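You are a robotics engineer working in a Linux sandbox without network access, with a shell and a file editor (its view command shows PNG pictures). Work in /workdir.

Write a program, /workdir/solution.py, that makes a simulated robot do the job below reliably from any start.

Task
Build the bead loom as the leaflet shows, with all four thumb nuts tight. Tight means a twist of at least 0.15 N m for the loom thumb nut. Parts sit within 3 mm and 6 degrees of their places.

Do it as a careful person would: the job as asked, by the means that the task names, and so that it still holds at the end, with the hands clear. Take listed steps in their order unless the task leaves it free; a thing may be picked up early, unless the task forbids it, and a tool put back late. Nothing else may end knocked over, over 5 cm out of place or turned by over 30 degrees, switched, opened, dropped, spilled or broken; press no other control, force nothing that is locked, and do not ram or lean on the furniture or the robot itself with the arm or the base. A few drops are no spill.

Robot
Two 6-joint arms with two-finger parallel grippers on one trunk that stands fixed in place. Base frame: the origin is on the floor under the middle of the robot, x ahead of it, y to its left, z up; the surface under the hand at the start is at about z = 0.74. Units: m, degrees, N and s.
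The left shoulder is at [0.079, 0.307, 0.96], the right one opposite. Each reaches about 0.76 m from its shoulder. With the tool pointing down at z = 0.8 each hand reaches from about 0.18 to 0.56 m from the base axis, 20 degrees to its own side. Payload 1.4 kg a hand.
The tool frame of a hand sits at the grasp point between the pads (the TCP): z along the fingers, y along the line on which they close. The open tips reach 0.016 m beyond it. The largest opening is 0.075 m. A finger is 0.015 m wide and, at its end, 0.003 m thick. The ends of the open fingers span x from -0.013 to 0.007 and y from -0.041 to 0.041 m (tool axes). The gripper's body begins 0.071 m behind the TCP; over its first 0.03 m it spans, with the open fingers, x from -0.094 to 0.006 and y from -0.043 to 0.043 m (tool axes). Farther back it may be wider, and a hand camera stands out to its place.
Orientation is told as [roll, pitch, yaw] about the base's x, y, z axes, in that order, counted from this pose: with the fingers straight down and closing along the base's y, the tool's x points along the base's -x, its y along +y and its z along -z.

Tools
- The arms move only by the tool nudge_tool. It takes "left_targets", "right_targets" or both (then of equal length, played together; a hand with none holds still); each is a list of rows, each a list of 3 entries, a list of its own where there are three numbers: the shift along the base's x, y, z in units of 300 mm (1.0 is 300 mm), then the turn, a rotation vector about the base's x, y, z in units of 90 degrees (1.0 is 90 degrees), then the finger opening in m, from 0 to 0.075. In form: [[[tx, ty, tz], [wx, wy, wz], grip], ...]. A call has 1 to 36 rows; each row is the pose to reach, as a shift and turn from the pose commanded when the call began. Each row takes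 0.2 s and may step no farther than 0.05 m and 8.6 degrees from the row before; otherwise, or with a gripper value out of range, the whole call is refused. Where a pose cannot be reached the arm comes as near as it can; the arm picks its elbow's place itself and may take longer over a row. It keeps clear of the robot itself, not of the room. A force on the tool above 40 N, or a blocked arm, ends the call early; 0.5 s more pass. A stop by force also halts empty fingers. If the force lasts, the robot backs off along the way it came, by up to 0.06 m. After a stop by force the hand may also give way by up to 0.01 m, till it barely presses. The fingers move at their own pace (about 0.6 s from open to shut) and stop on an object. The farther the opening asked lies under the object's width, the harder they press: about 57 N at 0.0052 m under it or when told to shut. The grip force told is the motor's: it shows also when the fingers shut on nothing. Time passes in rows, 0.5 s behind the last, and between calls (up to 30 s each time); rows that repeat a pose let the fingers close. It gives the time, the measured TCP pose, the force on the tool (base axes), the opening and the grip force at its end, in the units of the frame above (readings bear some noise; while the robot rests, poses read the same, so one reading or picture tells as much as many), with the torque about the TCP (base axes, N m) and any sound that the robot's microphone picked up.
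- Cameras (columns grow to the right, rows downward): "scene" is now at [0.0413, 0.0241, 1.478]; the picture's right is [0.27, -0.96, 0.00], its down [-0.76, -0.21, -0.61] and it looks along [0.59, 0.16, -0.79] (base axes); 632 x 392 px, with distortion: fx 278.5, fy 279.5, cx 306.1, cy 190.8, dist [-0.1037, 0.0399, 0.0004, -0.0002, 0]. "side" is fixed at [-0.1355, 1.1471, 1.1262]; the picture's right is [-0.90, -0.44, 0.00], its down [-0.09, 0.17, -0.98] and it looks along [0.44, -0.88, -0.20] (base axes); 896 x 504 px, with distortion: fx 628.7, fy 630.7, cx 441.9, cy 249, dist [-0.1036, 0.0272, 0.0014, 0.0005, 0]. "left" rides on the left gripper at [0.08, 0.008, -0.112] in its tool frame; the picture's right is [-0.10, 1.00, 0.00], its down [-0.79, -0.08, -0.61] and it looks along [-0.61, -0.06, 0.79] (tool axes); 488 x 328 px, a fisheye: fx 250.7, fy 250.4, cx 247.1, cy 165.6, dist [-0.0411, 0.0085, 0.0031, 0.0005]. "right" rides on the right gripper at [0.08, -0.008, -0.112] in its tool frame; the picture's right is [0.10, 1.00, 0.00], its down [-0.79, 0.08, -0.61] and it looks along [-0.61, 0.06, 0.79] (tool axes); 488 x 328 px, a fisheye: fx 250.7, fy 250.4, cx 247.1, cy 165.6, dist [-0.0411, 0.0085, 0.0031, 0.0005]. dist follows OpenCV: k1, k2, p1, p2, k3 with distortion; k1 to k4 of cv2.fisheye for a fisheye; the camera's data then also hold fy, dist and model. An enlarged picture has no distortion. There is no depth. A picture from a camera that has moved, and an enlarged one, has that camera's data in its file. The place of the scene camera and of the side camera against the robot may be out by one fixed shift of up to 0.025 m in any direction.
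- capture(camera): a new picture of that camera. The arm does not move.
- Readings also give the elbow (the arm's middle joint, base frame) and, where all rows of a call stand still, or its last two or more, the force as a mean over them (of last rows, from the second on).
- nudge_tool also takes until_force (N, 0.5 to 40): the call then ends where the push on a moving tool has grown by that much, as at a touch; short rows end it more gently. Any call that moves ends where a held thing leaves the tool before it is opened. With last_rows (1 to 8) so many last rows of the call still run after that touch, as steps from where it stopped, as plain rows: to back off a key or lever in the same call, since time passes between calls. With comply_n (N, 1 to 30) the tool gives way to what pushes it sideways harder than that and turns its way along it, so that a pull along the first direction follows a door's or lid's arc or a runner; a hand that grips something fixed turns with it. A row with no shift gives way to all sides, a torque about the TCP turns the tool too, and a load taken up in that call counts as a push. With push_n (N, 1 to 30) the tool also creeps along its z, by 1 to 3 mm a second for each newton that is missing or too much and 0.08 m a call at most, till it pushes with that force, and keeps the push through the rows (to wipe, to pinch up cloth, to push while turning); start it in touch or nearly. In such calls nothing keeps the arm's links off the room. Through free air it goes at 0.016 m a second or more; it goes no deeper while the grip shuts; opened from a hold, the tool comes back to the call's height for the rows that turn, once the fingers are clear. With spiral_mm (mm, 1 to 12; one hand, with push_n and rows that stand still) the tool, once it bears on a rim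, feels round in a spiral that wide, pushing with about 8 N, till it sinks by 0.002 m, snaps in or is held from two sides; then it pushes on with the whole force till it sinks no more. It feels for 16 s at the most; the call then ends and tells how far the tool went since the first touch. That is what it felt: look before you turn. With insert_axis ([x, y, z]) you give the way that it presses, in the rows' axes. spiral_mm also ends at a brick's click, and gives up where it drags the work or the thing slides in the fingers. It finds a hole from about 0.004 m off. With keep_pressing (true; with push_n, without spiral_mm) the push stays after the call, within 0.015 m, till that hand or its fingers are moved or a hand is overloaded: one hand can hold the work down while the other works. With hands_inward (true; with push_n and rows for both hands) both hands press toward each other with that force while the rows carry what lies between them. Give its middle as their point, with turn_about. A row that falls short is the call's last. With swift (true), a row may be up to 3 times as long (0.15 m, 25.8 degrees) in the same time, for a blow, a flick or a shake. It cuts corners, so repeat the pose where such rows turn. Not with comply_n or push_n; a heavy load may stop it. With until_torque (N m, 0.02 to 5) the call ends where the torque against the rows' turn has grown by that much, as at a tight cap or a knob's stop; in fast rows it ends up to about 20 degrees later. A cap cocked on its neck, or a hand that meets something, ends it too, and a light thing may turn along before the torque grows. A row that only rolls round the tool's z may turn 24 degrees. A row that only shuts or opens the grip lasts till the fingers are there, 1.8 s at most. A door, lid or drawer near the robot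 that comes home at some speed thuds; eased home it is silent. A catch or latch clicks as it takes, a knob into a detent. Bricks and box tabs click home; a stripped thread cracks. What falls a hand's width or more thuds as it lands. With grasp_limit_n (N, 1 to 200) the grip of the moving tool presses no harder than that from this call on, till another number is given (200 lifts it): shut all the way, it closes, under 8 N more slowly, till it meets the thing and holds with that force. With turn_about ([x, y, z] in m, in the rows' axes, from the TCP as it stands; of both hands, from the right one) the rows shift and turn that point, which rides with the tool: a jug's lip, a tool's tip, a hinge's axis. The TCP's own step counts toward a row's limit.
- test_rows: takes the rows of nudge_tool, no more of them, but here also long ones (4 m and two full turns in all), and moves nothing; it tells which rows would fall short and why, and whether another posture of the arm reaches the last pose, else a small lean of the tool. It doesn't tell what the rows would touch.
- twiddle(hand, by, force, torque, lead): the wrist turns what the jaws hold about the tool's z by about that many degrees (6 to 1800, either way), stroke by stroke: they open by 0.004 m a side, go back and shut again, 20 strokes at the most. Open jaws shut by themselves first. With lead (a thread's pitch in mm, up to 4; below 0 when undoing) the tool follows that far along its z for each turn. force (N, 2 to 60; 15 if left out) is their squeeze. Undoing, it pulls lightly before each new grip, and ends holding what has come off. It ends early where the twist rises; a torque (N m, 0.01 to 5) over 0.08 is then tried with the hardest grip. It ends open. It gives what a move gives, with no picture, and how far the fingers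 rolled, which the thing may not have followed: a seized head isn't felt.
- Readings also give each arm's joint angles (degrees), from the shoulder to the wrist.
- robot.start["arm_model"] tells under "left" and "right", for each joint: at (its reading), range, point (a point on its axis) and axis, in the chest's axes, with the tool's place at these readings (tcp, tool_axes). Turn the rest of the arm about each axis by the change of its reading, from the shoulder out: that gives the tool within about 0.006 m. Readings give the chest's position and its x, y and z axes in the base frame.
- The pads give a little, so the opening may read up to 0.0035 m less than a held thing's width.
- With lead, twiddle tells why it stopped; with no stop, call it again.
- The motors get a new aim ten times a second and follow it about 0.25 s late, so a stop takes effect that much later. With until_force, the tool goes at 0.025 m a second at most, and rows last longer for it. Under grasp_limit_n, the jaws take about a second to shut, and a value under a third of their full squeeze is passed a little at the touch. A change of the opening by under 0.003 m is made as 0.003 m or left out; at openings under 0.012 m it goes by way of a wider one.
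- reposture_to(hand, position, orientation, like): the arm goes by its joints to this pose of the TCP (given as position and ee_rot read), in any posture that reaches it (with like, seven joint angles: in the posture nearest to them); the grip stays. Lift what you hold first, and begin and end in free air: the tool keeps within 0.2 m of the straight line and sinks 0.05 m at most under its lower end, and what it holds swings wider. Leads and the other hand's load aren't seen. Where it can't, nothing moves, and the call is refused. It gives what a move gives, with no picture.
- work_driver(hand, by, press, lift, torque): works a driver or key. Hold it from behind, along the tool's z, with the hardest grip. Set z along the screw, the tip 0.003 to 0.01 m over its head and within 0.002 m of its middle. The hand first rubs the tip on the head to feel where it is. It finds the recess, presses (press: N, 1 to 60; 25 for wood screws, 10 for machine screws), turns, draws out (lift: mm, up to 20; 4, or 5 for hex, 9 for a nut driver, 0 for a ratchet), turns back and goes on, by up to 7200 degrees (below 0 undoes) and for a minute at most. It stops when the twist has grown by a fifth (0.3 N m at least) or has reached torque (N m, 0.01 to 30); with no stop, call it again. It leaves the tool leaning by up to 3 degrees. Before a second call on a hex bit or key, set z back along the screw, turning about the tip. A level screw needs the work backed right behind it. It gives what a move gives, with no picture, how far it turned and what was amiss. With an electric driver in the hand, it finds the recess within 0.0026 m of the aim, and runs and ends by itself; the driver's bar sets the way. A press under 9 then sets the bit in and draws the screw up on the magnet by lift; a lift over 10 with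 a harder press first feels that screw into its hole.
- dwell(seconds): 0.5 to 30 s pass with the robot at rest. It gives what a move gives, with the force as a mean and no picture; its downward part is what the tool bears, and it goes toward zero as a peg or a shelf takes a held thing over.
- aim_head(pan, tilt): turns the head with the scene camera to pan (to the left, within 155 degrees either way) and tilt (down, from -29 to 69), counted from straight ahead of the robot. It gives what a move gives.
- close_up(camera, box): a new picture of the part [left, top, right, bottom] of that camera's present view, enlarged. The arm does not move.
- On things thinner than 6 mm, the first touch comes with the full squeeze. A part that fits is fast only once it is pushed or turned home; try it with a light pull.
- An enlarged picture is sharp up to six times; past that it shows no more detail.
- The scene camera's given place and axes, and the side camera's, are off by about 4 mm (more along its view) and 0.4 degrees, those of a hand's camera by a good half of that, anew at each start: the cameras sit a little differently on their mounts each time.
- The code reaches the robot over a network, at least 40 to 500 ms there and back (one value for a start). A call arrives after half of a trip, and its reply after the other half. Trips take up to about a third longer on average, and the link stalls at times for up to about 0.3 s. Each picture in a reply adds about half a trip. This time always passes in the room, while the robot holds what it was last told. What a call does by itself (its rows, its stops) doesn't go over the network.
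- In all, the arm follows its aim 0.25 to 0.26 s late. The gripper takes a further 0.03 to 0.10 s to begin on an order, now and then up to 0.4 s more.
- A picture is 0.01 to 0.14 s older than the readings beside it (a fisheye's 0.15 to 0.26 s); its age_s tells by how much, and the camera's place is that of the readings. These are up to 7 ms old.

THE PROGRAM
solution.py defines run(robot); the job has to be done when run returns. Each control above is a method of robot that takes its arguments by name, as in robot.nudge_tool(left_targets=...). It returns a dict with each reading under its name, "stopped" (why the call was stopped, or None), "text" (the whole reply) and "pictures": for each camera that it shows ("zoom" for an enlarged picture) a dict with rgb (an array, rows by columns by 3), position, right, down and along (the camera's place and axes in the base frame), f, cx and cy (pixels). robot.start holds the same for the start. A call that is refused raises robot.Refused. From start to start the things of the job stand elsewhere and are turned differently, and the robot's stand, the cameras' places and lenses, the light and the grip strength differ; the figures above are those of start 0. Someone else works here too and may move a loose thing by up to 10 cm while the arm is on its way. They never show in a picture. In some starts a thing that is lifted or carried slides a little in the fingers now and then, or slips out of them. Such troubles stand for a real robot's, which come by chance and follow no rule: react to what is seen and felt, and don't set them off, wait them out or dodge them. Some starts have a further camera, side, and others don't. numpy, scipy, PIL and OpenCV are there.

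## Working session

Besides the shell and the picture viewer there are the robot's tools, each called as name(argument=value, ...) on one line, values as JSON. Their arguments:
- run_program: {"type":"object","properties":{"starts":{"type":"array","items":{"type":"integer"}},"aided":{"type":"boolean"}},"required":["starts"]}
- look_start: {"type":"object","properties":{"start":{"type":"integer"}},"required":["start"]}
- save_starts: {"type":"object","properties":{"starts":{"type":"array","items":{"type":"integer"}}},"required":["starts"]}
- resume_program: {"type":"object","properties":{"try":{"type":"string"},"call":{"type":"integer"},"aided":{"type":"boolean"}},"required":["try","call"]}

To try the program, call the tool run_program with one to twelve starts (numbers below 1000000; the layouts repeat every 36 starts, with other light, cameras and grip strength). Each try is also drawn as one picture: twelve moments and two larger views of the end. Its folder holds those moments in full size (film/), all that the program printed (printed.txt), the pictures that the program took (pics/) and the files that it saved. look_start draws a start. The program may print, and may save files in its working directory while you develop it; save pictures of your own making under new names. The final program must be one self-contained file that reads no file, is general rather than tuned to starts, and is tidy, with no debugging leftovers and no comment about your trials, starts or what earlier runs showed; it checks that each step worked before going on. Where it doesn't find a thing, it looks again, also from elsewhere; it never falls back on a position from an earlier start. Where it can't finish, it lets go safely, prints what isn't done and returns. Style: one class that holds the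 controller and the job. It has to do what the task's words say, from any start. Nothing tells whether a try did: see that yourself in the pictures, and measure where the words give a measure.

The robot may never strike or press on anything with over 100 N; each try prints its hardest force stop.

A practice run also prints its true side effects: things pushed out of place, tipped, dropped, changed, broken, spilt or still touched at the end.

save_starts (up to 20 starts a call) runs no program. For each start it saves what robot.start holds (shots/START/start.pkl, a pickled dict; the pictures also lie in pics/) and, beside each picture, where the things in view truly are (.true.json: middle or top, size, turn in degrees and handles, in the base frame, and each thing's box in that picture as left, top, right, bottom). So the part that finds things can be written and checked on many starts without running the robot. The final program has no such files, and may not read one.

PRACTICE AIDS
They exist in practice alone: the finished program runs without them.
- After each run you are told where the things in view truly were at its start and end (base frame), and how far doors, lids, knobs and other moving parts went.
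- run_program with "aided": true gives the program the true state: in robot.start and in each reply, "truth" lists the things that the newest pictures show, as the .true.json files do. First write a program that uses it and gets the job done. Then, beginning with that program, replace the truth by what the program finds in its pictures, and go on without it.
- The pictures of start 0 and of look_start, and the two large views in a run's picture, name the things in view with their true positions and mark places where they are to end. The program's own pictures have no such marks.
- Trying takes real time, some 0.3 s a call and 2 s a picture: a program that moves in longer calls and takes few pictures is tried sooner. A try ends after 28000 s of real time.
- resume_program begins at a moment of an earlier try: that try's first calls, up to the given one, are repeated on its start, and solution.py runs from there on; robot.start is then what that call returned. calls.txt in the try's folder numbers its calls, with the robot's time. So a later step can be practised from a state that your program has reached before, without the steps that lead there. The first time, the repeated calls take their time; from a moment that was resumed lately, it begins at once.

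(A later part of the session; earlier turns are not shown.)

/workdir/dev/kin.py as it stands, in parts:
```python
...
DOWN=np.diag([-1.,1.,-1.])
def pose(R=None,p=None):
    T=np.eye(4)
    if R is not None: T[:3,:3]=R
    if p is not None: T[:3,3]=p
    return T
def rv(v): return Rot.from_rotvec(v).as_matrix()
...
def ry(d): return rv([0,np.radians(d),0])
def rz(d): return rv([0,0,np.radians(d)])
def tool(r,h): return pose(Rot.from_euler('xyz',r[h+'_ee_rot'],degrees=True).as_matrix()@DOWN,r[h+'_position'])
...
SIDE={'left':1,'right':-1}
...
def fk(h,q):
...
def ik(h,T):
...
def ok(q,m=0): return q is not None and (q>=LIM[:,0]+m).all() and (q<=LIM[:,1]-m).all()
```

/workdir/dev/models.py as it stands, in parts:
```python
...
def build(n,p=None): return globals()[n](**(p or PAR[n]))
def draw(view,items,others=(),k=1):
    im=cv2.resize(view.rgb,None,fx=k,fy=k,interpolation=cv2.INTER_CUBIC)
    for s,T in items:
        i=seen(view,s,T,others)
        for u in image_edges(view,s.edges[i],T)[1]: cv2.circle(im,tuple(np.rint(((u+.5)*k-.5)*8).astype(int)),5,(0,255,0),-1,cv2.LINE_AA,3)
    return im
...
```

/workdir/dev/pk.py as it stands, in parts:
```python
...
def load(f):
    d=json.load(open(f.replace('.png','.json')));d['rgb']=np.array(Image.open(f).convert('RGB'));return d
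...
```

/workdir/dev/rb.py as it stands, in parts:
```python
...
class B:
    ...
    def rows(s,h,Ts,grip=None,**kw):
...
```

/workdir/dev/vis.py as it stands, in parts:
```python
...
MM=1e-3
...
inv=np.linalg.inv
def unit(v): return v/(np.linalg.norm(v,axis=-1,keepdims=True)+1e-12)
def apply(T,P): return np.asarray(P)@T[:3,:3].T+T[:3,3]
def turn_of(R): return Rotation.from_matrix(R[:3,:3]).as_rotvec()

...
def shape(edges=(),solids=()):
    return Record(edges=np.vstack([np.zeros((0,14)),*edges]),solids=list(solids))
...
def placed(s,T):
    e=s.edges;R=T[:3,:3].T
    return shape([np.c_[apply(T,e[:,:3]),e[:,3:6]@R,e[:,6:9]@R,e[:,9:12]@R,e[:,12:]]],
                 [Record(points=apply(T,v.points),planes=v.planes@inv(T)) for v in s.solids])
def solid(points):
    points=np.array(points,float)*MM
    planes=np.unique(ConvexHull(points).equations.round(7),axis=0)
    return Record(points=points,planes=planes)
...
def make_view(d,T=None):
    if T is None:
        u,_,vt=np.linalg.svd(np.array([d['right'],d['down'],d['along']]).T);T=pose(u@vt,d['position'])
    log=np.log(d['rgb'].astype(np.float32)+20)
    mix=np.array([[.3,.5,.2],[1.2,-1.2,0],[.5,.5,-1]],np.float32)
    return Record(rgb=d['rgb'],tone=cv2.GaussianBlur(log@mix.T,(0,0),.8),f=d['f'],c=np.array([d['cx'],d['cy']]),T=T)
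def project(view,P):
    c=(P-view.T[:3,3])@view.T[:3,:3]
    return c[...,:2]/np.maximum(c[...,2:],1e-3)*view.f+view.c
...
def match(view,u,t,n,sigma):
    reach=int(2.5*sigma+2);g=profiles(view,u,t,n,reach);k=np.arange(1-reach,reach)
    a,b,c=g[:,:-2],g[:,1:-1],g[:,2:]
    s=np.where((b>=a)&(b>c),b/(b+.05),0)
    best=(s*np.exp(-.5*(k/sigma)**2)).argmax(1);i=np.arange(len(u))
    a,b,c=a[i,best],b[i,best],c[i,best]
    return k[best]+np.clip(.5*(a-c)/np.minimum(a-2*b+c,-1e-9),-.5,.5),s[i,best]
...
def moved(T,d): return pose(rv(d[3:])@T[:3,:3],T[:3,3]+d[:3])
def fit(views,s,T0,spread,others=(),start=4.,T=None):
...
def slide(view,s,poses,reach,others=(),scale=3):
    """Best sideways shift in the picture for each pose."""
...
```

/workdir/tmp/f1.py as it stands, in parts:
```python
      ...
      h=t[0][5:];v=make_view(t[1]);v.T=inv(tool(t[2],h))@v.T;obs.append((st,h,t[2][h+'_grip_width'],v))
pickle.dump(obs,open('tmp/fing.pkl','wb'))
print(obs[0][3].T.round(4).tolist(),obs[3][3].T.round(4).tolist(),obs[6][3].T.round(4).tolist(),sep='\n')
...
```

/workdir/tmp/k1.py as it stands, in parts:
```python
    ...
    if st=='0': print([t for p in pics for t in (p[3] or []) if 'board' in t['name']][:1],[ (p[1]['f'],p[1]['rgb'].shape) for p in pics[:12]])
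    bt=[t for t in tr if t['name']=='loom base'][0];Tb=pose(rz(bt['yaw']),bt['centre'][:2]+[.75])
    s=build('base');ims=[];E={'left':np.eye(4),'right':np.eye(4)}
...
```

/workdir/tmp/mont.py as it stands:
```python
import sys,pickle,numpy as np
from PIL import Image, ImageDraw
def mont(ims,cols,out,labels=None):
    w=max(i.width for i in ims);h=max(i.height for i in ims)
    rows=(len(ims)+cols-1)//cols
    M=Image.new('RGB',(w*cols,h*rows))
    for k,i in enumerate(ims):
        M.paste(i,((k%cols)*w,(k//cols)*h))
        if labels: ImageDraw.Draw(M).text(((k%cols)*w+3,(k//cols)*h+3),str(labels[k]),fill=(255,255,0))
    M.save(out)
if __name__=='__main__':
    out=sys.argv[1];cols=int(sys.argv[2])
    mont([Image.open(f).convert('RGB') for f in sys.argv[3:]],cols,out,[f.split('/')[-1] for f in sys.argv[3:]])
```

View /workdir/tmp/a.png

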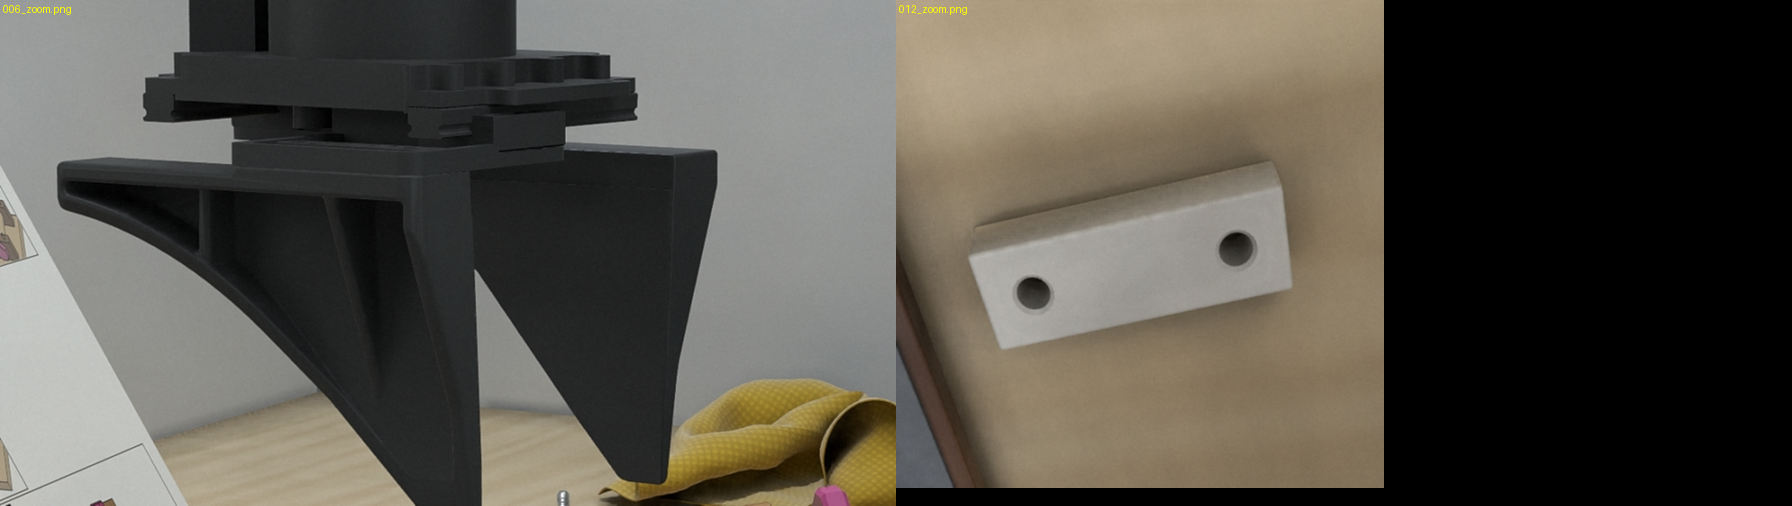

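```bash
cd /workdir; export OMP_NUM_THREADS=1 OPENBLAS_NUM_THREADS=1; cat > tmp/f2.py <<'E'
import pickle,sys
sys.path[:0]=['dev','tmp']
from models import *
from kin import *
from mont import *
from scipy.optimize import least_squares
np.set_printoptions(precision=2,suppress=True,linewidth=200)
obs=pickle.load(open('tmp/fing.pkl','rb'))
cams=sorted({o[:2] for o in obs})
p0=np.array([7,16,-3,16,-38,0, 6.5,2.5,15.5, 5.5,7.5,-7, 4,18,-40,0.])
def wires(p,w):
    A=(p[0],0,p[1]);B=(p[2],0,p[3]);C=(p[4],p[5]*0,-30);D=p[6:9];E=p[9:12];F=(p[12],p[13],-40)
    P=[];Tn=[]
    for s in (-1,1):
        for a,b,n in ((A,B,6),(B,C,25),(A,D,2),(D,E,14),(E,F,16)):
            a,b=[(np.array(q)+[0,w*500+p[15],0])*[1,s,1] for q in (a,b)]
            P.append(a+np.outer((np.arange(n)+1)/(n+1),b-a));Tn.append(np.tile(unit(b-a),(n,1)))
    return np.vstack(P)*MM,np.vstack(Tn)
x=np.r_[p0,np.zeros(6*len(cams))]
def pts(x,o):
    k=16+6*cams.index(o[:2]);d=x[k:k+6]
    v=Record(**{**vars(o[3]),'T':moved(o[3].T,np.r_[d[:3]*MM,np.radians(d[3:])])})
    P,Tn=wires(x[:16],o[2]);u=project(v,P);t=unit(project(v,P+Tn*MM)-u);return v,u,t,np.c_[-t[:,1],t[:,0]]
for o in obs:
    g=np.log(o[3].rgb.astype(np.float32)+20).mean(2);lo=np.percentile(g,15)
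    o[3].tone=cv2.GaussianBlur(np.dstack([np.clip(g,lo+.25,lo+.8),0*g,0*g]).astype(np.float32),(0,0),.8)
for sigma in (10,7,5,3,2,1.5,1,1):
    M=[]
    for o in obs:
        v,u,t,n=pts(x,o);r,w=match(v,u,t,n,sigma);w=w*((u>5)&(u<480)).all(1);M.append((u+r[:,None]*n,n,w))
    def res(x): return np.concatenate([((pts(x,o)[1]-m[0])*m[1]).sum(1)*m[2]/sigma*2 for o,m in zip(obs,M)]+[(x[:16]-p0)/5,x[16:]/np.tile([2,2,2,.25,.25,.25],len(cams))])
    R=least_squares(res,x,loss='soft_l1',max_nfev=6);x=R.x
    print(sigma,x[:16],np.median(np.abs(R.fun[:-len(x)]))*sigma/2)
print(x[16:].reshape(-1,6));print(x[16:].reshape(-1,6).mean(0))
ims=[]
for o in obs[:3]:
    im=cv2.resize(o[3].rgb[80:400],None,fx=1.2,fy=1.2)
    for u in pts(x,o)[1]-[0,80]: cv2.circle(im,tuple(np.rint(((u+.5)*1.2-.5)*8).astype(int)),6,(0,255,0),-1,cv2.LINE_AA,3)
    ims.append(Image.fromarray(im))
mont(ims,3,'tmp/a.png')
E
time python3 tmp/f2.py
```

```text
10 [  6.5   15.59  -4.76  17.07 -38.77   0.     6.47   2.52  15.22   5.71   6.62  -7.74   5.4   19.34 -40.     0.31] 0.756237627662391
7 [  4.54  17.65  -8.09  18.11 -39.97  -0.     5.94   2.15  16.26   6.13   6.86 -11.39   6.41  18.48 -40.     0.56] 0.37439511539532044
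5 [  4.19  17.52  -8.8   17.41 -39.53   0.     5.98   2.08  16.15   6.13   7.   -12.06   6.52  18.34 -40.     0.57] 0.33688434939592893
3 [  4.18  17.48  -9.01  17.01 -39.36   0.     6.01   2.08  16.25   6.13   7.05 -12.1    6.51  18.39 -40.     0.55] 0.32077896626531077
2 [  4.19  17.43  -9.11  16.71 -39.23  -0.     6.04   2.09  16.27   6.12   7.09 -12.1    6.44  18.48 -40.     0.52] 0.3031522296284818
1.5 [  4.25  17.3   -9.1   16.43 -39.06  -0.     6.07   2.12  16.22   6.11   7.13 -12.09   6.32  18.62 -40.     0.49] 0.28367137805129944
1 [  4.39  17.02  -8.96  16.1  -38.8   -0.     6.12   2.16  16.12   6.09   7.2  -12.1    6.19  18.78 -40.     0.43] 0.2620836113055361
1 [  4.42  17.05  -8.92  16.09 -38.79   0.     6.13   2.18  16.18   6.09   7.22 -12.02   6.17  18.85 -40.     0.41] 0.25653950478112386
[[-1.5  -1.48  0.37 -0.31 -0.53 -0.16]
 [-3.16 -0.74  4.01  0.01 -0.04 -0.35]
 [ 0.46  1.12  1.01  0.3   0.46  0.19]
 [ 3.44 -0.64 -0.97  0.15 -0.05 -0.29]
 [ 1.48  0.86 -3.22  0.08  0.09  0.22]
 [-0.76 -0.88  2.   -0.06  0.09 -0.11]
 [ 1.58  1.73 -4.75  0.14 -0.01  0.2 ]
 [ 1.09  2.2  -0.89  0.12 -0.05 -0.11]
 [-0.4   0.05  0.25  0.03  0.04  0.21]
 [-0.97  1.01 -0.83  0.32 -0.13 -0.12]
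 [ 2.82  4.39 -0.41 -0.23 -0.03  0.45]
 [-2.62  1.17  2.95  0.09  0.59 -0.21]]
[ 0.12  0.73 -0.04  0.05  0.04 -0.01]
real	1m6.953s
user	1m6.619s
sys	0m0.296s
```

View /workdir/tmp/a.png

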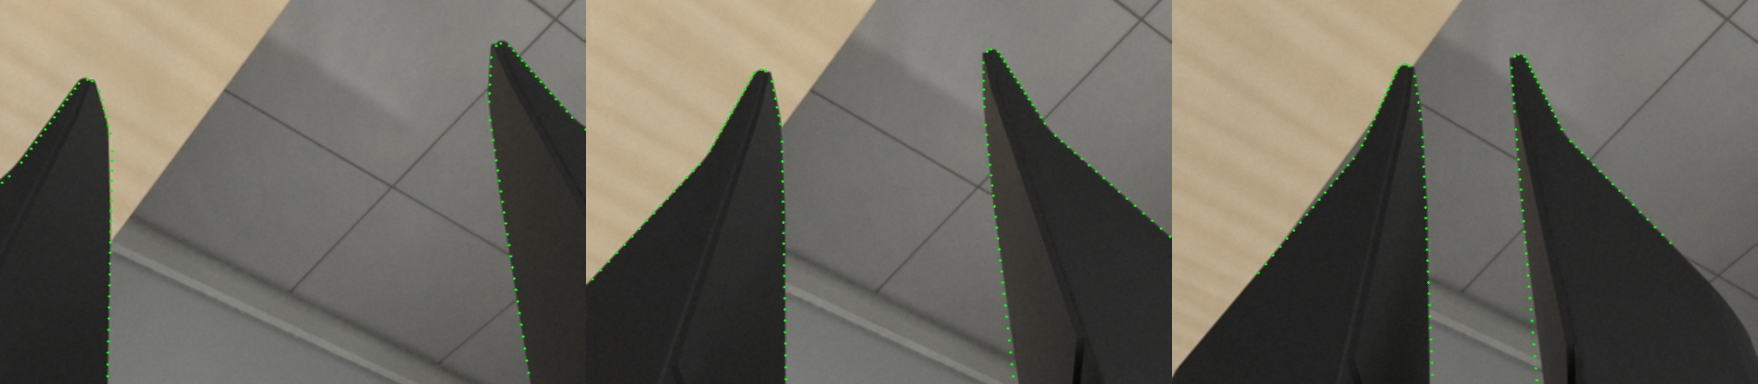

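```bash
cd /workdir
python3 - <<'E'
import pickle,sys
sys.path[:0]=['dev','tmp']
from kin import *
np.set_printoptions(precision=2,suppress=True,linewidth=200)
for st in (0,9,13):
  L=pickle.load(open(f'runs/006_start{st}/log.pkl','rb'))
  for h in SIDE:
    prev=None;rows=[]
    for name,kw,r,cmd in L:
        if name=='nudge_tool' and h+'_targets' in kw:
            qc=ik(h,cmd[h]);qm=ik(h,tool(r,h))
            if prev is not None and np.abs(qc-prev).max()>1:
                rows.append((qc,qc-prev,qm-qc))
                if st==0 and h=='left': print(qc.round(0),(qc-prev).round(0),qm-qc,r[h+'_wrist_force'],r[h+'_moment'])
            prev=qc
    d=np.array([r[1] for r in rows]);e=np.array([r[2] for r in rows])
    for j in range(6):
        m=np.abs(d[:,j])>3;A=np.c_[np.sign(d[m,j]),np.ones(m.sum())];x=np.linalg.lstsq(A,e[m,j],rcond=None)[0]
        print(st,h,j,x,(A@x-e[m,j]).std().round(2),end=' | ')
    print()
E
```

```text
[-30.  21.  92.  40.   3. -62.] [-85.  18.  -6. -40.   3. -52.] [ 0.23 -0.33  0.22  0.6  -0.43  0.29] [-0.2, 0.4, -0.8] [-0.02, 0.05, 0.01]
[-36.  49.  48.  79.   0. -61.] [ -6.  28. -44.  39.  -2.   1.] [ 0.24 -1.1   1.69 -0.9   0.13 -0.27] [-2.7, 1.0, -1.0] [-0.01, -0.02, 0.01]
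[-40.  11. 111.  42.   2. -55.] [ -5. -37.  63. -37.   1.   6.] [ 0.23  0.3  -0.06  0.12 -0.05 -0.22] [2.4, -0.8, 1.0] [-0.01, 0.03, -0.05]
[-30.  26.  86.  41.   2. -45.] [ 11.  15. -25.  -1.   0.  10.] [-0.09 -0.39  0.49 -0.27 -0.05 -0.58] [-1.2, 0.7, -0.7] [-0.01, 0.01, -0.01]
[-38.  11. 102.  33.   3. -41.] [ -8. -16.  16.  -8.   1.   4.] [-0.04  0.59 -0.54  0.46 -0.19 -0.06] [1.3, -0.7, 0.6] [-0.01, -0.02, -0.06]
[-35.  46.  51.  55.   2. -40.] [  2.  35. -51.  22.  -1.   1.] [-0.23 -0.58  0.99 -0.89  0.26 -0.31] [-2.4, 2.6, -1.4] [-0.04, -0.04, -0.02]
[-35.  56.  39.  56.   1. -35.] [ -0.  11. -12.   1.  -0.   5.] [-0.15  0.04 -0.44  0.39  0.17 -0.31] [-2.2, 0.8, 0.1] [-0.01, -0.01, 0.01]
[-40.  46.  50.  59.  -0.   9.] [ -5. -10.  11.   3.  -2.  44.] [ 0.13  0.47 -0.31  0.13  0.24 -0.12] [-0.3, 1.2, -1.1] [0.0, -0.05, 0.0]
[-31.  14.  93.  54.  -0.  11.] [  9. -32.  43.  -5.  -0.   2.] [-0.24  0.18  0.15 -0.29  0.34 -0.2 ] [1.4, -1.0, -0.3] [0.02, -0.01, -0.02]
[-23.  24.  86.  58.  -1.  23.] [ 7. 10. -8.  4. -0. 12.] [-0.03 -0.5   0.55 -0.46  0.09 -0.23] [-1.2, 1.7, -1.0] [0.0, -0.01, -0.04]
[-31.  17. 100.  50.  -2.  74.] [-7. -7. 14. -8. -1. 51.] [ 0.29  0.29 -0.09  0.21  0.17 -0.46] [0.8, -1.3, -0.8] [-0.04, -0.01, -0.05]
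[-34.  30.  76.  46.  -3.  85.] [ -4.  13. -24.  -4.  -1.  11.] [ 0.36 -0.58  0.92 -0.21 -0.01 -0.45] [-0.9, 0.8, -0.7] [0.04, 0.02, 0.02]
[-31.  21. 105.  33.  -2.  94.] [  3.  -9.  29. -13.   0.  10.] [-0.12  0.43 -0.21 -0.01  0.02 -0.17] [1.1, -0.5, -0.2] [-0.04, 0.0, -0.01]
[-25.  12. 109.  38.  -2. 104.] [ 6. -9.  4.  5. -0.  9.] [-0.09  0.2  -0.07 -0.24  0.03 -0.31] [1.4, -0.7, 0.2] [0.01, -0.02, -0.02]
[-34.  41.  64.  56.  -2. 106.] [ -8.  28. -45.  18.   1.   2.] [ 0.29 -1.22  1.73 -1.33 -0.31 -0.14] [-1.6, 1.1, -0.7] [-0.01, -0.04, -0.01]
[-45.  28.  74.  70.  -1. 110.] [-11. -13.  10.  14.   1.   5.] [ 0.14  0.4  -0.15 -0.28 -0.29 -0.02] [0.0, -1.0, 0.1] [-0.04, -0.01, -0.05]
[ 55.   2.  98.  80.   0. -10.] [ 100.  -26.   24.   10.    1. -121.] [-0.21  0.4  -0.48 -0.19  0.36  0.41] [1.2, 0.7, 0.6] [0.04, -0.01, 0.02]
0 left 0 [-0.17  0.04] 0.1 | 0 left 1 [-0.47 -0.11] 0.28 | 0 left 2 [-0.48  0.29] 0.49 | 0 left 3 [-0.32 -0.2 ] 0.39 | 0 left 4 [0. 0.] nan | 0 left 5 [-0.31  0.04] 0.16 | 
0 right 0 [-0.11  0.06] 0.1 | 0 right 1 [-0.3  -0.12] 0.15 | 0 right 2 [-0.21  0.17] 0.23 | 0 right 3 [-0.24 -0.05] 0.23 | 0 right 4 [0.01 0.01] 0.0 | 0 right 5 [-0.43  0.1 ] 0.2 | 
9 left 0 [-0.12 -0.02] 0.09 | 9 left 1 [-0.36  0.01] 0.15 | 9 left 2 [-0.3   0.06] 0.37 | 9 left 3 [-0.3   0.01] 0.19 | 9 left 4 [-0.13 -0.13] 0.14 | 9 left 5 [-0.3   0.06] 0.15 | 
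9 right 0 [-0.12 -0.01] 0.1 | 9 right 1 [-0.4   0.07] 0.26 | 9 right 2 [-0.27  0.08] 0.45 | 9 right 3 [-0.25 -0.04] 0.33 | 9 right 4 [0. 0.] nan | 9 right 5 [-0.24  0.08] 0.13 | 
13 left 0 [-0.09  0.02] 0.1 | 13 left 1 [-0.45 -0.05] 0.18 | 13 left 2 [-0.44  0.17] 0.27 | 13 left 3 [-0.19 -0.14] 0.26 | 13 left 4 [0. 0.] nan | 13 left 5 [-0.29 -0.04] 0.13 | 
13 right 0 [-0.16 -0.02] 0.1 | 13 right 1 [-0.33 -0.03] 0.16 | 13 right 2 [-0.31  0.02] 0.25 | 13 right 3 [-0.25 -0.01] 0.27 | 13 right 4 [0. 0.] nan | 13 right 5 [-0.25  0.04] 0.15 | 
numpy/_core/_methods.py:222: RuntimeWarning: Degrees of freedom <= 0 for slice
  ret = _var(a, axis=axis, dtype=dtype, out=out, ddof=ddof,
numpy/_core/_methods.py:180: RuntimeWarning: invalid value encountered in divide
  arrmean = um.true_divide(arrmean, div, out=arrmean,
numpy/_core/_methods.py:214: RuntimeWarning: invalid value encountered in scalar divide
  ret = ret.dtype.type(ret / rcount)
```

```bash
cd /workdir; cat start0/pics/000_left.json; echo; cat start0/pics/000_scene.json; echo; cat runs/005_start0/pics/006_zoom.json; echo; python3 - <<'E'
import pickle
s=pickle.load(open('shots/0/start.pkl','rb'))
print({k:(v if k!='rgb' else v.shape) for k,v in s['pictures']['left'].items()})
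print({k:(v if k!='rgb' else v.shape) for k,v in s['pictures']['scene'].items()})
print(s.keys())
L=pickle.load(open('runs/006_start0/log.pkl','rb'))
for l in L[10:14]: print(l[0],{k:v for k,v in l[1].items() if 'targ' not in k},l[2].get('pictures'),l[2].get('t'),l[2]['text'][:300])
E
```

```text
{"position": [0.2168, 0.4161, 1.078], "right": [0.0964, 0.9952, 0.0109], "down": [0.7894, -0.0831, 0.6081], "along": [0.6062, -0.05, -0.7937], "f": 250.7, "cx": 247.1, "cy": 165.6, "fy": 250.4, "dist": [-0.0411, 0.0085, 0.0031, 0.0005], "model": "fisheye", "age_s": 0.208}
{"position": [0.0413, 0.0241, 1.478], "right": [0.2655, -0.9641, 0.0], "down": [-0.7648, -0.2106, -0.6089], "along": [0.5871, 0.1617, -0.7932], "f": 278.5, "cx": 306.1, "cy": 190.8, "fy": 279.5, "dist": [-0.1037, 0.0399, 0.0004, -0.0002, 0], "model": "radial", "age_s": 0.076}
{"position": [0.4374, 0.4237, 0.8972], "right": [0.09, 0.9952, 0.0385], "down": [0.5267, -0.0804, 0.8463], "along": [0.8452, -0.0559, -0.5314], "f": 951.1, "cx": 289.2, "cy": 685.1, "age_s": 0.202}
{'position': array([0.2168, 0.4161, 1.078 ]), 'right': array([0.0964, 0.9952, 0.0109]), 'down': array([ 0.7894, -0.0831,  0.6081]), 'along': array([ 0.6062, -0.05  , -0.7937]), 'f': 250.7, 'cx': 247.1, 'cy': 165.6, 'fy': 250.4, 'dist': array([-0.0411,  0.0085,  0.0031,  0.0005]), 'model': 'fisheye', 'age_s': 0.208, 'rgb': (328, 488, 3)}
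{'position': array([0.0413, 0.0241, 1.478 ]), 'right': array([ 0.2655, -0.9641,  0.    ]), 'down': array([-0.7648, -0.2106, -0.6089]), 'along': array([ 0.5871,  0.1617, -0.7932]), 'f': 278.5, 'cx': 306.1, 'cy': 190.8, 'fy': 279.5, 'dist': array([-0.1037,  0.0399,  0.0004, -0.0002,  0.    ]), 'model': 'radial', 'age_s': 0.076, 'rgb': (392, 632, 3)}
dict_keys(['stopped', 'text', 't', 'left_position', 'left_ee_rot', 'left_wrist_force', 'left_moment', 'left_grip_width', 'left_grip_force', 'left_joint angles', 'left_elbow', 'right_position', 'right_ee_rot', 'right_wrist_force', 'right_moment', 'right_grip_width', 'right_grip_force', 'right_joint angles', 'right_elbow', 'chest position', 'chest axes', 'head pan, tilt', 'pictures', 'arm_model'])
nudge_tool {} {} 11.3 t: 11.3
left_position: [0.1898, 0.5, 0.9981]
left_ee_rot: [0.1, 0.0, 44.8]
left_wrist_force: [0.4, -0.7, -0.7]
left_mean force: [0.29, 0.11, -0.5]
left_moment: [0.04, 0.01, 0.02]
left_grip_width: 0.0749
left_grip_force: 0.0
left_joint angles: [-55.0, 2.1, 0.0, 98.4, 79.5, 90.1, -10.2]
left_elbow: [0
close_up {'camera': 'left', 'box': [160, 90, 334, 250]} {'zoom': {'position': array([0.1284, 0.4499, 1.1104]), 'right': array([-0.6321,  0.7749,  0.0022]), 'down': array([0.6143, 0.4994, 0.6109]), 'along': array([ 0.4723,  0.3875, -0.7917]), 'f': 640.1, 'cx': 244.2, 'cy': 230.6, 'age_s': 0.218}} None 2.55 times; it has an f, cx and cy of its own
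nudge_tool {} {} 13.9 t: 13.9
left_position: [0.19, 0.4994, 0.9985]
left_ee_rot: [0.2, 0.0, 44.8]
left_wrist_force: [-0.7, -0.9, -1.1]
left_mean force: [-0.23, -0.69, -0.69]
left_moment: [0.01, -0.03, 0.02]
left_grip_width: 0.04
left_grip_force: 0.0
left_joint angles: [-55.0, 2.1, 0.0, 98.2, 79.7, 90.2, -10.2]
left_elbow
close_up {'camera': 'left', 'box': [160, 90, 334, 250]} {'zoom': {'position': array([0.1287, 0.4499, 1.1113]), 'right': array([-0.6312,  0.7756,  0.0027]), 'down': array([0.6156, 0.4989, 0.6099]), 'along': array([ 0.4718,  0.3866, -0.7924]), 'f': 640.1, 'cx': 244.2, 'cy': 230.6, 'age_s': 0.221}} None 2.55 times; it has an f, cx and cy of its own
```

```bash
cd /workdir; cat > dev/ex.py <<'E'
"""experiment controller (aided)"""
import pickle,time
from models import *
from kin import *
from PIL import Image
from scipy.optimize import least_squares
np.set_printoptions(precision=2,suppress=True,linewidth=200)
def diff(A,B): return np.r_[(A[:3,3]-B[:3,3])*1000,np.degrees(turn_of(A@inv(B)))]
def shift(T,d): return pose(T[:3,:3],T[:3,3]+d)
def tr(*p): return pose(None,np.array(p)*MM)
def finger_wires(w):
    A,B,C,D,E,F=(4.4,0,17),(-8.9,0,16.1),(-38.8,0,-30),(6.1,2.2,16.2),(6.1,7.2,-12),(6.2,18.85,-40);e=[]
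    for s in (-1,1):
        for a,b in ((A,B),(B,C),(A,D),(D,E),(E,F)):
            a,b=[(np.array(q)+[0,w*500+.4,0])*[1,s,1] for q in (a,b)]
            e.append(line(a,b,(1,0,0),(0,0,-1),.6))
    return shape(e)
def hand_solids(w):
    y=w*500
    return [box((-100,12),(-60,60),(-130,-62))]+[solid([(x,s*(y+t),z) for x,z,ts in ((-10,17,(-.5,4)),(7.5,17,(-.5,4)),(7.5,-62,(-.5,28)),(-64,-62,(-.5,28))) for t in ts]) for s in (-1,1)]
def aimp(p,yaw=0,tilt=0): return pose(rz(yaw)@ry(-tilt)@DOWN,p)
class Ex:
    def __init__(s,robot):
        s.robot=robot;s.r=robot.start;s.n=0;s.truth=s.r.get('truth');s.k=0
        s.lens=dict(s.r['pictures']) if s.r.get('pictures') else {}
        s.grip={h:.075 for h in SIDE};s.x={h:np.zeros(9) for h in SIDE};s.obs={h:[] for h in SIDE}
        if 'left' in s.lens:
            s.nom={h:inv(tool(s.r,h))@make_view(s.lens[h]).T for h in SIDE};s.mount=dict(s.nom);s.head=make_view(s.lens['scene']).T
    def save(s,f): pickle.dump({k:v for k,v in vars(s).items() if k not in ('robot','r')},open(f,'wb'))
    def load(s,f): vars(s).update(pickle.load(open(f,'rb')))
    def call(s,name,**kw):
        r=getattr(s.robot,name)(**kw);s.n+=1
        if 'left_position' in r: s.r=r
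        if r.get('truth'): s.truth=r['truth']
        if r.get('stopped'): print('STOP',s.n,name,r['stopped'])
        return r
    def extra(s):
        return [l for l in s.r['text'].split('\n') if not l.startswith(('left_','right_','chest','head'))]
    def q(s,h): return ik(h,tool(s.r,h))
    def model(s,h,q,x=None):
        x=s.x[h] if x is None else x
        return shift(fk(h,q+x[:6]),x[6:9]*MM)
    def true(s,h): return s.model(h,s.q(h))
    def solve(s,h,T):
        q=ik(h,shift(T,-s.x[h][6:9]*MM));return None if q is None else q-s.x[h][:6]
    def play(s,qs,grip=None,**kw):
        rows={}
        for h,Q in qs.items():
            C=tool(s.r,h)
            if grip is not None: s.grip[h]=grip
            rows[h]=[fk(h,q)if q is not None else C for q in Q],C
        n=len(Q)
        for i in range(0,n,36):
            a={}
            for h,(Ts,C) in rows.items():
                if i: C=Ts[i-1]
                a[h+'_targets']=[[list((T[:3,3]-C[:3,3])/.3),list(turn_of(T@inv(C))/(np.pi/2)),s.grip[h]] for T in Ts[i:i+36]]
            r=s.call('nudge_tool',**a,**kw)
            if r['stopped']: break
        return r
    def path(s,h,T,step=.04,n=None):
        C=s.true(h);w=turn_of(T@inv(C));d=T[:3,3]-C[:3,3]
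        n=n or max(1,int(np.ceil(max(np.linalg.norm(d)/step,np.degrees(np.linalg.norm(w))/7.5))))
        Q=[s.solve(h,pose(rv(w*k/n)@C[:3,:3],C[:3,3]+d*k/n)) for k in range(1,n+1)]
        assert all(ok(q) for q in Q),Q
        return Q
    def line(s,h,T,grip=None,step=.04,hold=0,**kw):
        Q=s.path(h,T,step);return s.play({h:Q+Q[-1:]*hold},grip,**kw)
    def jmove(s,h,T,grip=None,hold=1):
        q0=s.q(h);q1=s.solve(h,T);assert ok(q1),q1
        for n in range(1,200):
            Q=[q0+(q1-q0)*k/n for k in range(n+1)];Ts=[fk(h,q) for q in Q]
            if all(np.linalg.norm(a[:3,3]-b[:3,3])<.048 and np.linalg.norm(turn_of(a@inv(b)))<np.radians(8.3) for a,b in zip(Ts,Ts[1:])): break
        return s.play({h:Q[1:]+[q1]*hold},grip)
    def still(s,h,grip,n=1,**kw): return s.play({h:[None]*n},grip,**kw)
    def settle(s,h,T,tol=.4,n=5,verbose=False):
        for k in range(n):
            e=diff(T,s.true(h))
            if verbose: print('   settle',k,e)
            if np.linalg.norm(e[:3])<tol and np.linalg.norm(e[3:])<.4: break
            s.line(h,T)
    def look(s,h,P=None,box=None):
        if box is None:
            T=s.true(h)@s.mount[h] if h in SIDE else s.head if h=='scene' else make_view(s.lens[h]).T
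            d=s.lens[h];c=apply(inv(T),P);x=c[:,:2]/c[:,2:];r=np.linalg.norm(x,axis=1,keepdims=True)
            if d['model']=='fisheye': x=x/r*np.arctan(r);r=np.arctan(r)
            u=x*(1+d['dist'][0]*r**2+d['dist'][1]*r**4)*d['f']+[d['cx'],d['cy']];H,W=d['rgb'].shape[:2]
            box=np.clip(np.r_[u.min(0),u.max(0)],0,[W,H,W,H])
        v=make_view(s.call('close_up',camera=h,box=[float(b) for b in box])['pictures']['zoom'])
        if h in SIDE:
            v.q=ik(h,v.T@inv(s.nom[h]));v.tool=s.model(h,v.q);v.T=v.tool@s.mount[h]
            v.hand=placed(shape(solids=hand_solids(s.r[h+'_grip_width'])),v.tool).solids
        return v
    def show(s,v,items=(),others=(),tag=''):
        s.k+=1;Image.fromarray(draw(v,items,others)).save(f'v{s.k:03d}{tag}.png')
    def fingers(s,h):
        s.still(h,.04)
        v=s.look(h,box=[160,90,334,250]);v.T=s.nom[h]
        g=np.log(v.rgb.astype(np.float32)+20).mean(2);lo=np.percentile(g,15)
        v.tone=cv2.GaussianBlur(np.dstack([np.clip(g,lo+.25,lo+.8),0*g,0*g]).astype(np.float32),(0,0),.8)
        W=finger_wires(s.r[h+'_grip_width']);sp=[.003]*3+[.005]*3
        f=fit([v],W,np.eye(4),sp,start=4,T=slide(v,W,[np.eye(4)],30,scale=2)[0][1])
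        s.mount[h]=inv(f.T)@s.nom[h];print('fingers',h,diff(f.T,np.eye(4)),round(f.score,2));s.show(v,[(W,f.T)])
    def find(s,v,sh,T,spread,reach=0,others=(),turns=(0,)):
        oth=list(others)+getattr(v,'hand',[]);c=[T]
        if reach: c+=[T for _,T in slide(v,sh,[moved(T,np.radians([0,0,0,a,b,g])) for a in turns for b in turns for g in turns],reach,oth,scale=2)[:3]]
        f=max((fit([v],sh,T,spread,oth,start=5,T=T1) for T1 in c),key=lambda r:r.gain)
        s.show(v,[(sh,f.T)],oth);return f
    def learn(s,h,v,f,Tw):
        s.obs[h].append((v.q,inv(v.tool)@f.T,Tw,inv(f.H)))
        def res(x):
            out=[x/([1.2]*3+[4]*3+[3]*3)]
            for q,rel,Tw,C in s.obs[h]:
                L=np.linalg.cholesky(inv(C+np.diag(np.r_[[1e-3]*3,np.radians([.3]*3)]**2)))
                out.append(diff(s.model(h,q,x)@rel,Tw)*np.r_[[MM]*3,[np.pi/180]*3]@L)
            return np.concatenate(out)
        R=least_squares(res,s.x[h],loss='soft_l1');s.x[h]=R.x
        print('learn',h,round(f.score,2),'seen',diff(f.T,Tw),'x',R.x)
    def thing(s,name,near=None):
        c=[t for t in s.truth if t['name']==name]
        return c[0] if near is None else min(c,key=lambda t:np.linalg.norm(np.array(t['centre'][:2])-near[:2]))
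    def base(s):
        t=s.thing('loom base');return pose(rz(t['yaw']),t['centre'][:2]+[t['foot_top_z'][0]])
    def park(s,h): s.jmove(h,aimp([.19,.50,1.0],45) if h=='left' else aimp([.22,-.45,1.0],-30))
    def calibrate(s,h):
        s.fingers(h);Tb=s.base();sh=build('base');sd=SIDE[h]
        for k,(dx,dy,z,yaw,tilt) in enumerate([(-.06,.08,.93,-25,15),(-.03,.14,.90,-80,0),(-.08,.0,.90,10,10),(-.07,.07,.88,-40,10)]):
            T=aimp([min(Tb[0,3]+dx,.5),Tb[1,3]+sd*dy,z],sd*yaw,tilt)
            s.jmove(h,T,grip=.075,hold=2);v=s.look(h,box=[90,0,400,170])
            f=s.find(v,sh,Tb,[.02]*3+[.08]*3,40,turns=(-4,0,4) if k==0 else (0,))
            if f.score>.25: s.learn(h,v,f,Tb)
            else: print('bad',f.score)
        s.park(h)
E
cat > solution.py <<'E'
import sys
sys.path.insert(0,'/workdir/dev')
from ex import *
def run(robot):
    s=Ex(robot)
    for h in SIDE: s.park(h)
    s.call('aim_head',pan=3,tilt=56)
    s.head=make_view(s.call('capture',camera='scene')['pictures']['scene']).T
    for h in SIDE: s.calibrate(h)
    s.call('capture',camera='scene')
    s.save('state.pkl');print('calls',s.n)
    h='left';T=aimp([.42,.15,.88],-20);s.jmove(h,T);s.settle(h,T,verbose=True)
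    for d in ([2,0,0],[-1,0,0],[0,1,0],[0,-3,0],[0,0,-15],[1,1,0],[0,0,-15]):
        T=shift(T,np.array(d)*MM);print(d);s.settle(h,T,tol=.3,n=7,verbose=True)
E
```

```text
(no output)
```

run_program(starts=[0], aided=true)

```text
start 0: the program ran to its end; ended at 116 s after 82 calls; force stops 0; side effects: none; picture: runs/008_start0/film.png
truly, at the start (base frame, m): loom base middle [0.513, -0.018, 0.788], turned -90.0 degrees; side rail middle [0.463, 0.194, 0.772], turned 0.0 degrees; warp roller middle [0.528, 0.252, 0.764], turned -90.0 degrees; spring comb middle [0.301, 0.24, 0.76], turned -178.0 degrees; side rail middle [0.476, -0.229, 0.772], turned -175.0 degrees; warp roller middle [0.627, -0.315, 0.761], turned -50.0 degrees; spring comb middle [0.377, -0.288, 0.77], turned -90.0 degrees; bearing block middle [0.541, 0.413, 0.746], turned 92.0 degrees; bearing block middle [0.587, 0.343, 0.756], turned -162.0 degrees; bearing block middle [0.47, -0.364, 0.756], turned -90.0 degrees; bearing block middle [0.526, -0.364, 0.756], turned -90.0 degrees; thread spool middle [0.365, -0.146, 0.766], turned -11.0 degrees; seed bead dish middle [0.288, 0.098, 0.75], turned -58.0 degrees; loom thumb nut middle [0.345, 0.352, 0.757], turned -59.0 degrees; loom thumb nut middle [0.358, 0.262, 0.757], turned 79.0 degrees; loom thumb nut middle [0.353, -0.358, 0.757], turned 0.0 degrees
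truly, at the end (base frame, m): loom base middle [0.513, -0.018, 0.788], turned -90.0 degrees; side rail middle [0.463, 0.194, 0.772], turned 0.0 degrees; warp roller middle [0.528, 0.252, 0.764], turned -90.0 degrees; spring comb middle [0.301, 0.24, 0.76], turned -178.0 degrees; side rail middle [0.476, -0.229, 0.772], turned -175.0 degrees; warp roller middle [0.627, -0.315, 0.761], turned -50.0 degrees; spring comb middle [0.377, -0.288, 0.77], turned -90.0 degrees; bearing block middle [0.541, 0.413, 0.746], turned 92.0 degrees; bearing block middle [0.587, 0.343, 0.756], turned -162.0 degrees; bearing block middle [0.47, -0.364, 0.756], turned -90.0 degrees; bearing block middle [0.526, -0.364, 0.756], turned -90.0 degrees; thread spool middle [0.365, -0.146, 0.766], turned -11.0 degrees; seed bead dish middle [0.288, 0.098, 0.75], turned -58.0 degrees; loom thumb nut middle [0.345, 0.352, 0.757], turned -59.0 degrees; loom thumb nut middle [0.358, 0.262, 0.757], turned 79.0 degrees; loom thumb nut middle [0.353, -0.358, 0.757], turned 0.0 degrees
91 -0.11 -0.2   0.12]
   settle 1 [-1.31  1.72 -3.53  0.27  0.66 -0.18]
   settle 2 [-0.31  0.5  -0.56 -0.07 -0.08 -0.18]
   settle 3 [ 0.89 -0.73  1.93 -0.04 -0.33  0.12]
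   settle 4 [ 1.46  0.36  1.41 -0.14 -0.3   0.32]
   settle 5 [-0.71  0.1  -0.37 -0.04  0.   -0.08]
   settle 6 [-0.81  0.61 -0.56  0.02  0.2  -0.08]
[-1, 0, 0]
   settle 0 [-0.41  0.08  0.43 -0.07 -0.09 -0.08]
   settle 1 [-0.   -0.84  0.17  0.18  0.03 -0.08]
   settle 2 [ 0.97  0.25  0.43 -0.04  0.    0.12]
   settle 3 [-0.41 -1.03  0.05  0.11  0.16 -0.08]
   settle 4 [-0.71  0.59 -1.92  0.24  0.23  0.02]
   settle 5 [-0.23  0.38 -1.17 -0.07 -0.1   0.12]
   settle 6 [-1.4  -0.61 -0.03  0.18  0.03 -0.08]
[0, 1, 0]
   settle 0 [ 0.59  0.65  2.04 -0.04 -0.32  0.02]
   settle 1 [ 0.49 -0.35  1.52 -0.1  -0.19 -0.08]
   settle 2 [ 0.98 -0.06  1.52 -0.16 -0.39  0.02]
   settle 3 [-0.03  0.37 -0.29 -0.11  0.12  0.02]
   settle 4 [-0.13  0.37 -0.39 -0.11  0.12  0.02]
   settle 5 [-0.43  0.37 -0.49 -0.08  0.22  0.02]
   settle 6 [-0.3   0.27 -0.32  0.27 -0.    0.02]
[0, -3, 0]
   settle 0 [ 0.09 -2.34 -0.33  0.21  0.13  0.02]
   settle 1 [-0.03 -2.03 -1.29 -0.08  0.22  0.02]
   settle 2 [-1.13 -0.4  -1.68 -0.02  0.42  0.02]
   settle 3 [ 0.38 -0.53  0.26 -0.06 -0.4  -0.08]
   settle 4 [-0.02 -0.32  0.26 -0.   -0.21  0.02]
   settle 5 [ 0.48  0.47  2.84 -0.04  0.02  0.02]
   settle 6 [ 0.67  0.36  1.74 -0.1  -0.17  0.02]
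[0, 0, -15]
   settle 0 [ -0.02  -0.02 -14.46  -0.1   -0.17  -0.08]
   settle 1 [-1.26 -0.32 -5.22  0.33  0.53 -0.18]
   settle 2 [ 0.33  0.65 -0.36 -0.01  0.12 -0.08]
   settle 3 [ 0.33  0.45 -0.56 -0.01  0.12 -0.08]
   settle 4 [ 0.43 -1.26  0.64 -0.04 -0.31  0.02]
   settle 5 [-0.28  0.87  0.12 -0.04  0.01  0.22]
   settle 6 [-0.67 -0.23  0.84  0.02 -0.12  0.12]
[1, 1, 0]
   settle 0 [ 1.33  0.75  1.53 -0.04  0.02 -0.08]
   settle 1 [ 2.14 -0.38  2.42 -0.13 -0.27 -0.18]
   settle 2 [-2.65  0.93 -3.73  0.3   0.42 -0.08]
   settle 3 [ 0.33  0.57 -0.88 -0.04  0.01  0.02]
   settle 4 [ 1.13  0.15  0.42 -0.07 -0.09  0.02]
   settle 5 [ 0.43  0.06  0.62 -0.07 -0.09  0.02]
   settle 6 [ 0.33 -0.13  0.02 -0.07 -0.09  0.02]
[0, 0, -15]
   settle 0 [ -1.65   0.5  -14.07   0.08   0.39  -0.08]
   settle 1 [-0.23  0.57 -3.97  0.14  0.26  0.12]
   settle 2 [ 0.99 -1.37  0.9  -0.13 -0.28 -0.08]
   settle 3 [ 0.39 -0.76  0.72  0.02 -0.13  0.02]
   settle 4 [ 0.18 -0.35  0.8  -0.07 -0.1   0.12]
   settle 5 [-0.3  -0.44  0.62  0.02 -0.13  0.02]
   settle 6 [-0.61  1.07 -0.17  0.11  0.17  0.12]
```

```bash
cd /workdir; head -30 runs/008_start0/printed.txt; tail -45 runs/008_start0/calls.txt | cut -c1-150 | head -12; python3 tmp/mont.py tmp/a.png 3 runs/008_start0/v00[1-6].png
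```

```text
fingers left [ 2.96  0.74 -0.08  0.17  0.02 -0.15] 0.61
learn left 0.56 seen [-3.18 -9.35  4.04 -3.51  1.73  2.92] x [-1.02  0.22 -0.06 -0.03  3.19 -2.83  0.19 -0.74  0.09]
learn left 0.55 seen [-1.45  2.77 -0.68 -1.09 -1.41 -0.03] x [-1.19 -0.09  0.31  0.2   3.29 -2.61  3.7  -2.5   0.41]
learn left 0.58 seen [-1.24 -3.6   1.25 -0.35  0.4  -0.05] x [-1.15  0.03  0.14  0.32  3.37 -2.64  3.9  -2.22  0.35]
learn left 0.56 seen [0.36 0.51 0.61 0.05 0.3  0.08] x [-1.17 -0.02  0.28  0.14  3.42 -2.66  3.31 -2.33  0.26]
fingers right [ 3.43  0.87 -3.71 -0.05 -0.01  0.13] 0.58
learn right 0.6 seen [ 3.76  3.96  2.71  0.11 -1.58  0.59] x [-0.48  0.36 -0.25  1.03  0.5  -0.25  1.45  0.26  0.46]
learn right 0.58 seen [-1.03 -1.01 -1.06  0.2  -1.51 -0.15] x [-0.51  0.16 -0.14  1.47  0.72 -0.2   5.26  1.12  0.51]
learn right 0.59 seen [-0.71  0.74  1.21 -0.05  0.44 -0.11] x [-0.59  0.16 -0.03  1.28  0.73 -0.09  4.74  1.06  0.34]
learn right 0.58 seen [ 1.62 -0.35  0.05  0.12  0.04 -0.03] x [-0.5   0.09  0.18  1.11  0.67 -0.16  4.65  0.91  0.76]
calls 27
   settle 0 [ 2.07  0.31 -3.15  0.65  0.19  0.32]
   settle 1 [-1.03  1.07  0.62 -0.07  0.24 -0.08]
   settle 2 [-1.41 -0.13  0.82 -0.16 -0.05 -0.28]
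   settle 3 [ 1.08 -0.38  2.43 -0.16 -0.37 -0.18]
   settle 4 [ 0.95  0.43  0.52 -0.04 -0.    0.32]
[2, 0, 0]
   settle 0 [ 2.57 -1.67  0.91 -0.11 -0.2   0.12]
   settle 1 [-1.31  1.72 -3.53  0.27  0.66 -0.18]
   settle 2 [-0.31  0.5  -0.56 -0.07 -0.08 -0.18]
   settle 3 [ 0.89 -0.73  1.93 -0.04 -0.33  0.12]
   settle 4 [ 1.46  0.36  1.41 -0.14 -0.3   0.32]
   settle 5 [-0.71  0.1  -0.37 -0.04  0.   -0.08]
   settle 6 [-0.81  0.61 -0.56  0.02  0.2  -0.08]
[-1, 0, 0]
   settle 0 [-0.41  0.08  0.43 -0.07 -0.09 -0.08]
   settle 1 [-0.   -0.84  0.17  0.18  0.03 -0.08]
   settle 2 [ 0.97  0.25  0.43 -0.04  0.    0.12]
   settle 3 [-0.41 -1.03  0.05  0.11  0.16 -0.08]
   settle 4 [-0.71  0.59 -1.92  0.24  0.23  0.02]
38 67.7 s nudge_tool
39 68.8 s nudge_tool
40 69.9 s nudge_tool
41 71.0 s nudge_tool
42 72.1 s nudge_tool
43 73.2 s nudge_tool
44 74.2 s nudge_tool
45 75.3 s nudge_tool
46 76.5 s nudge_tool
47 77.6 s nudge_tool
48 78.7 s nudge_tool
49 79.8 s nudge_tool
```

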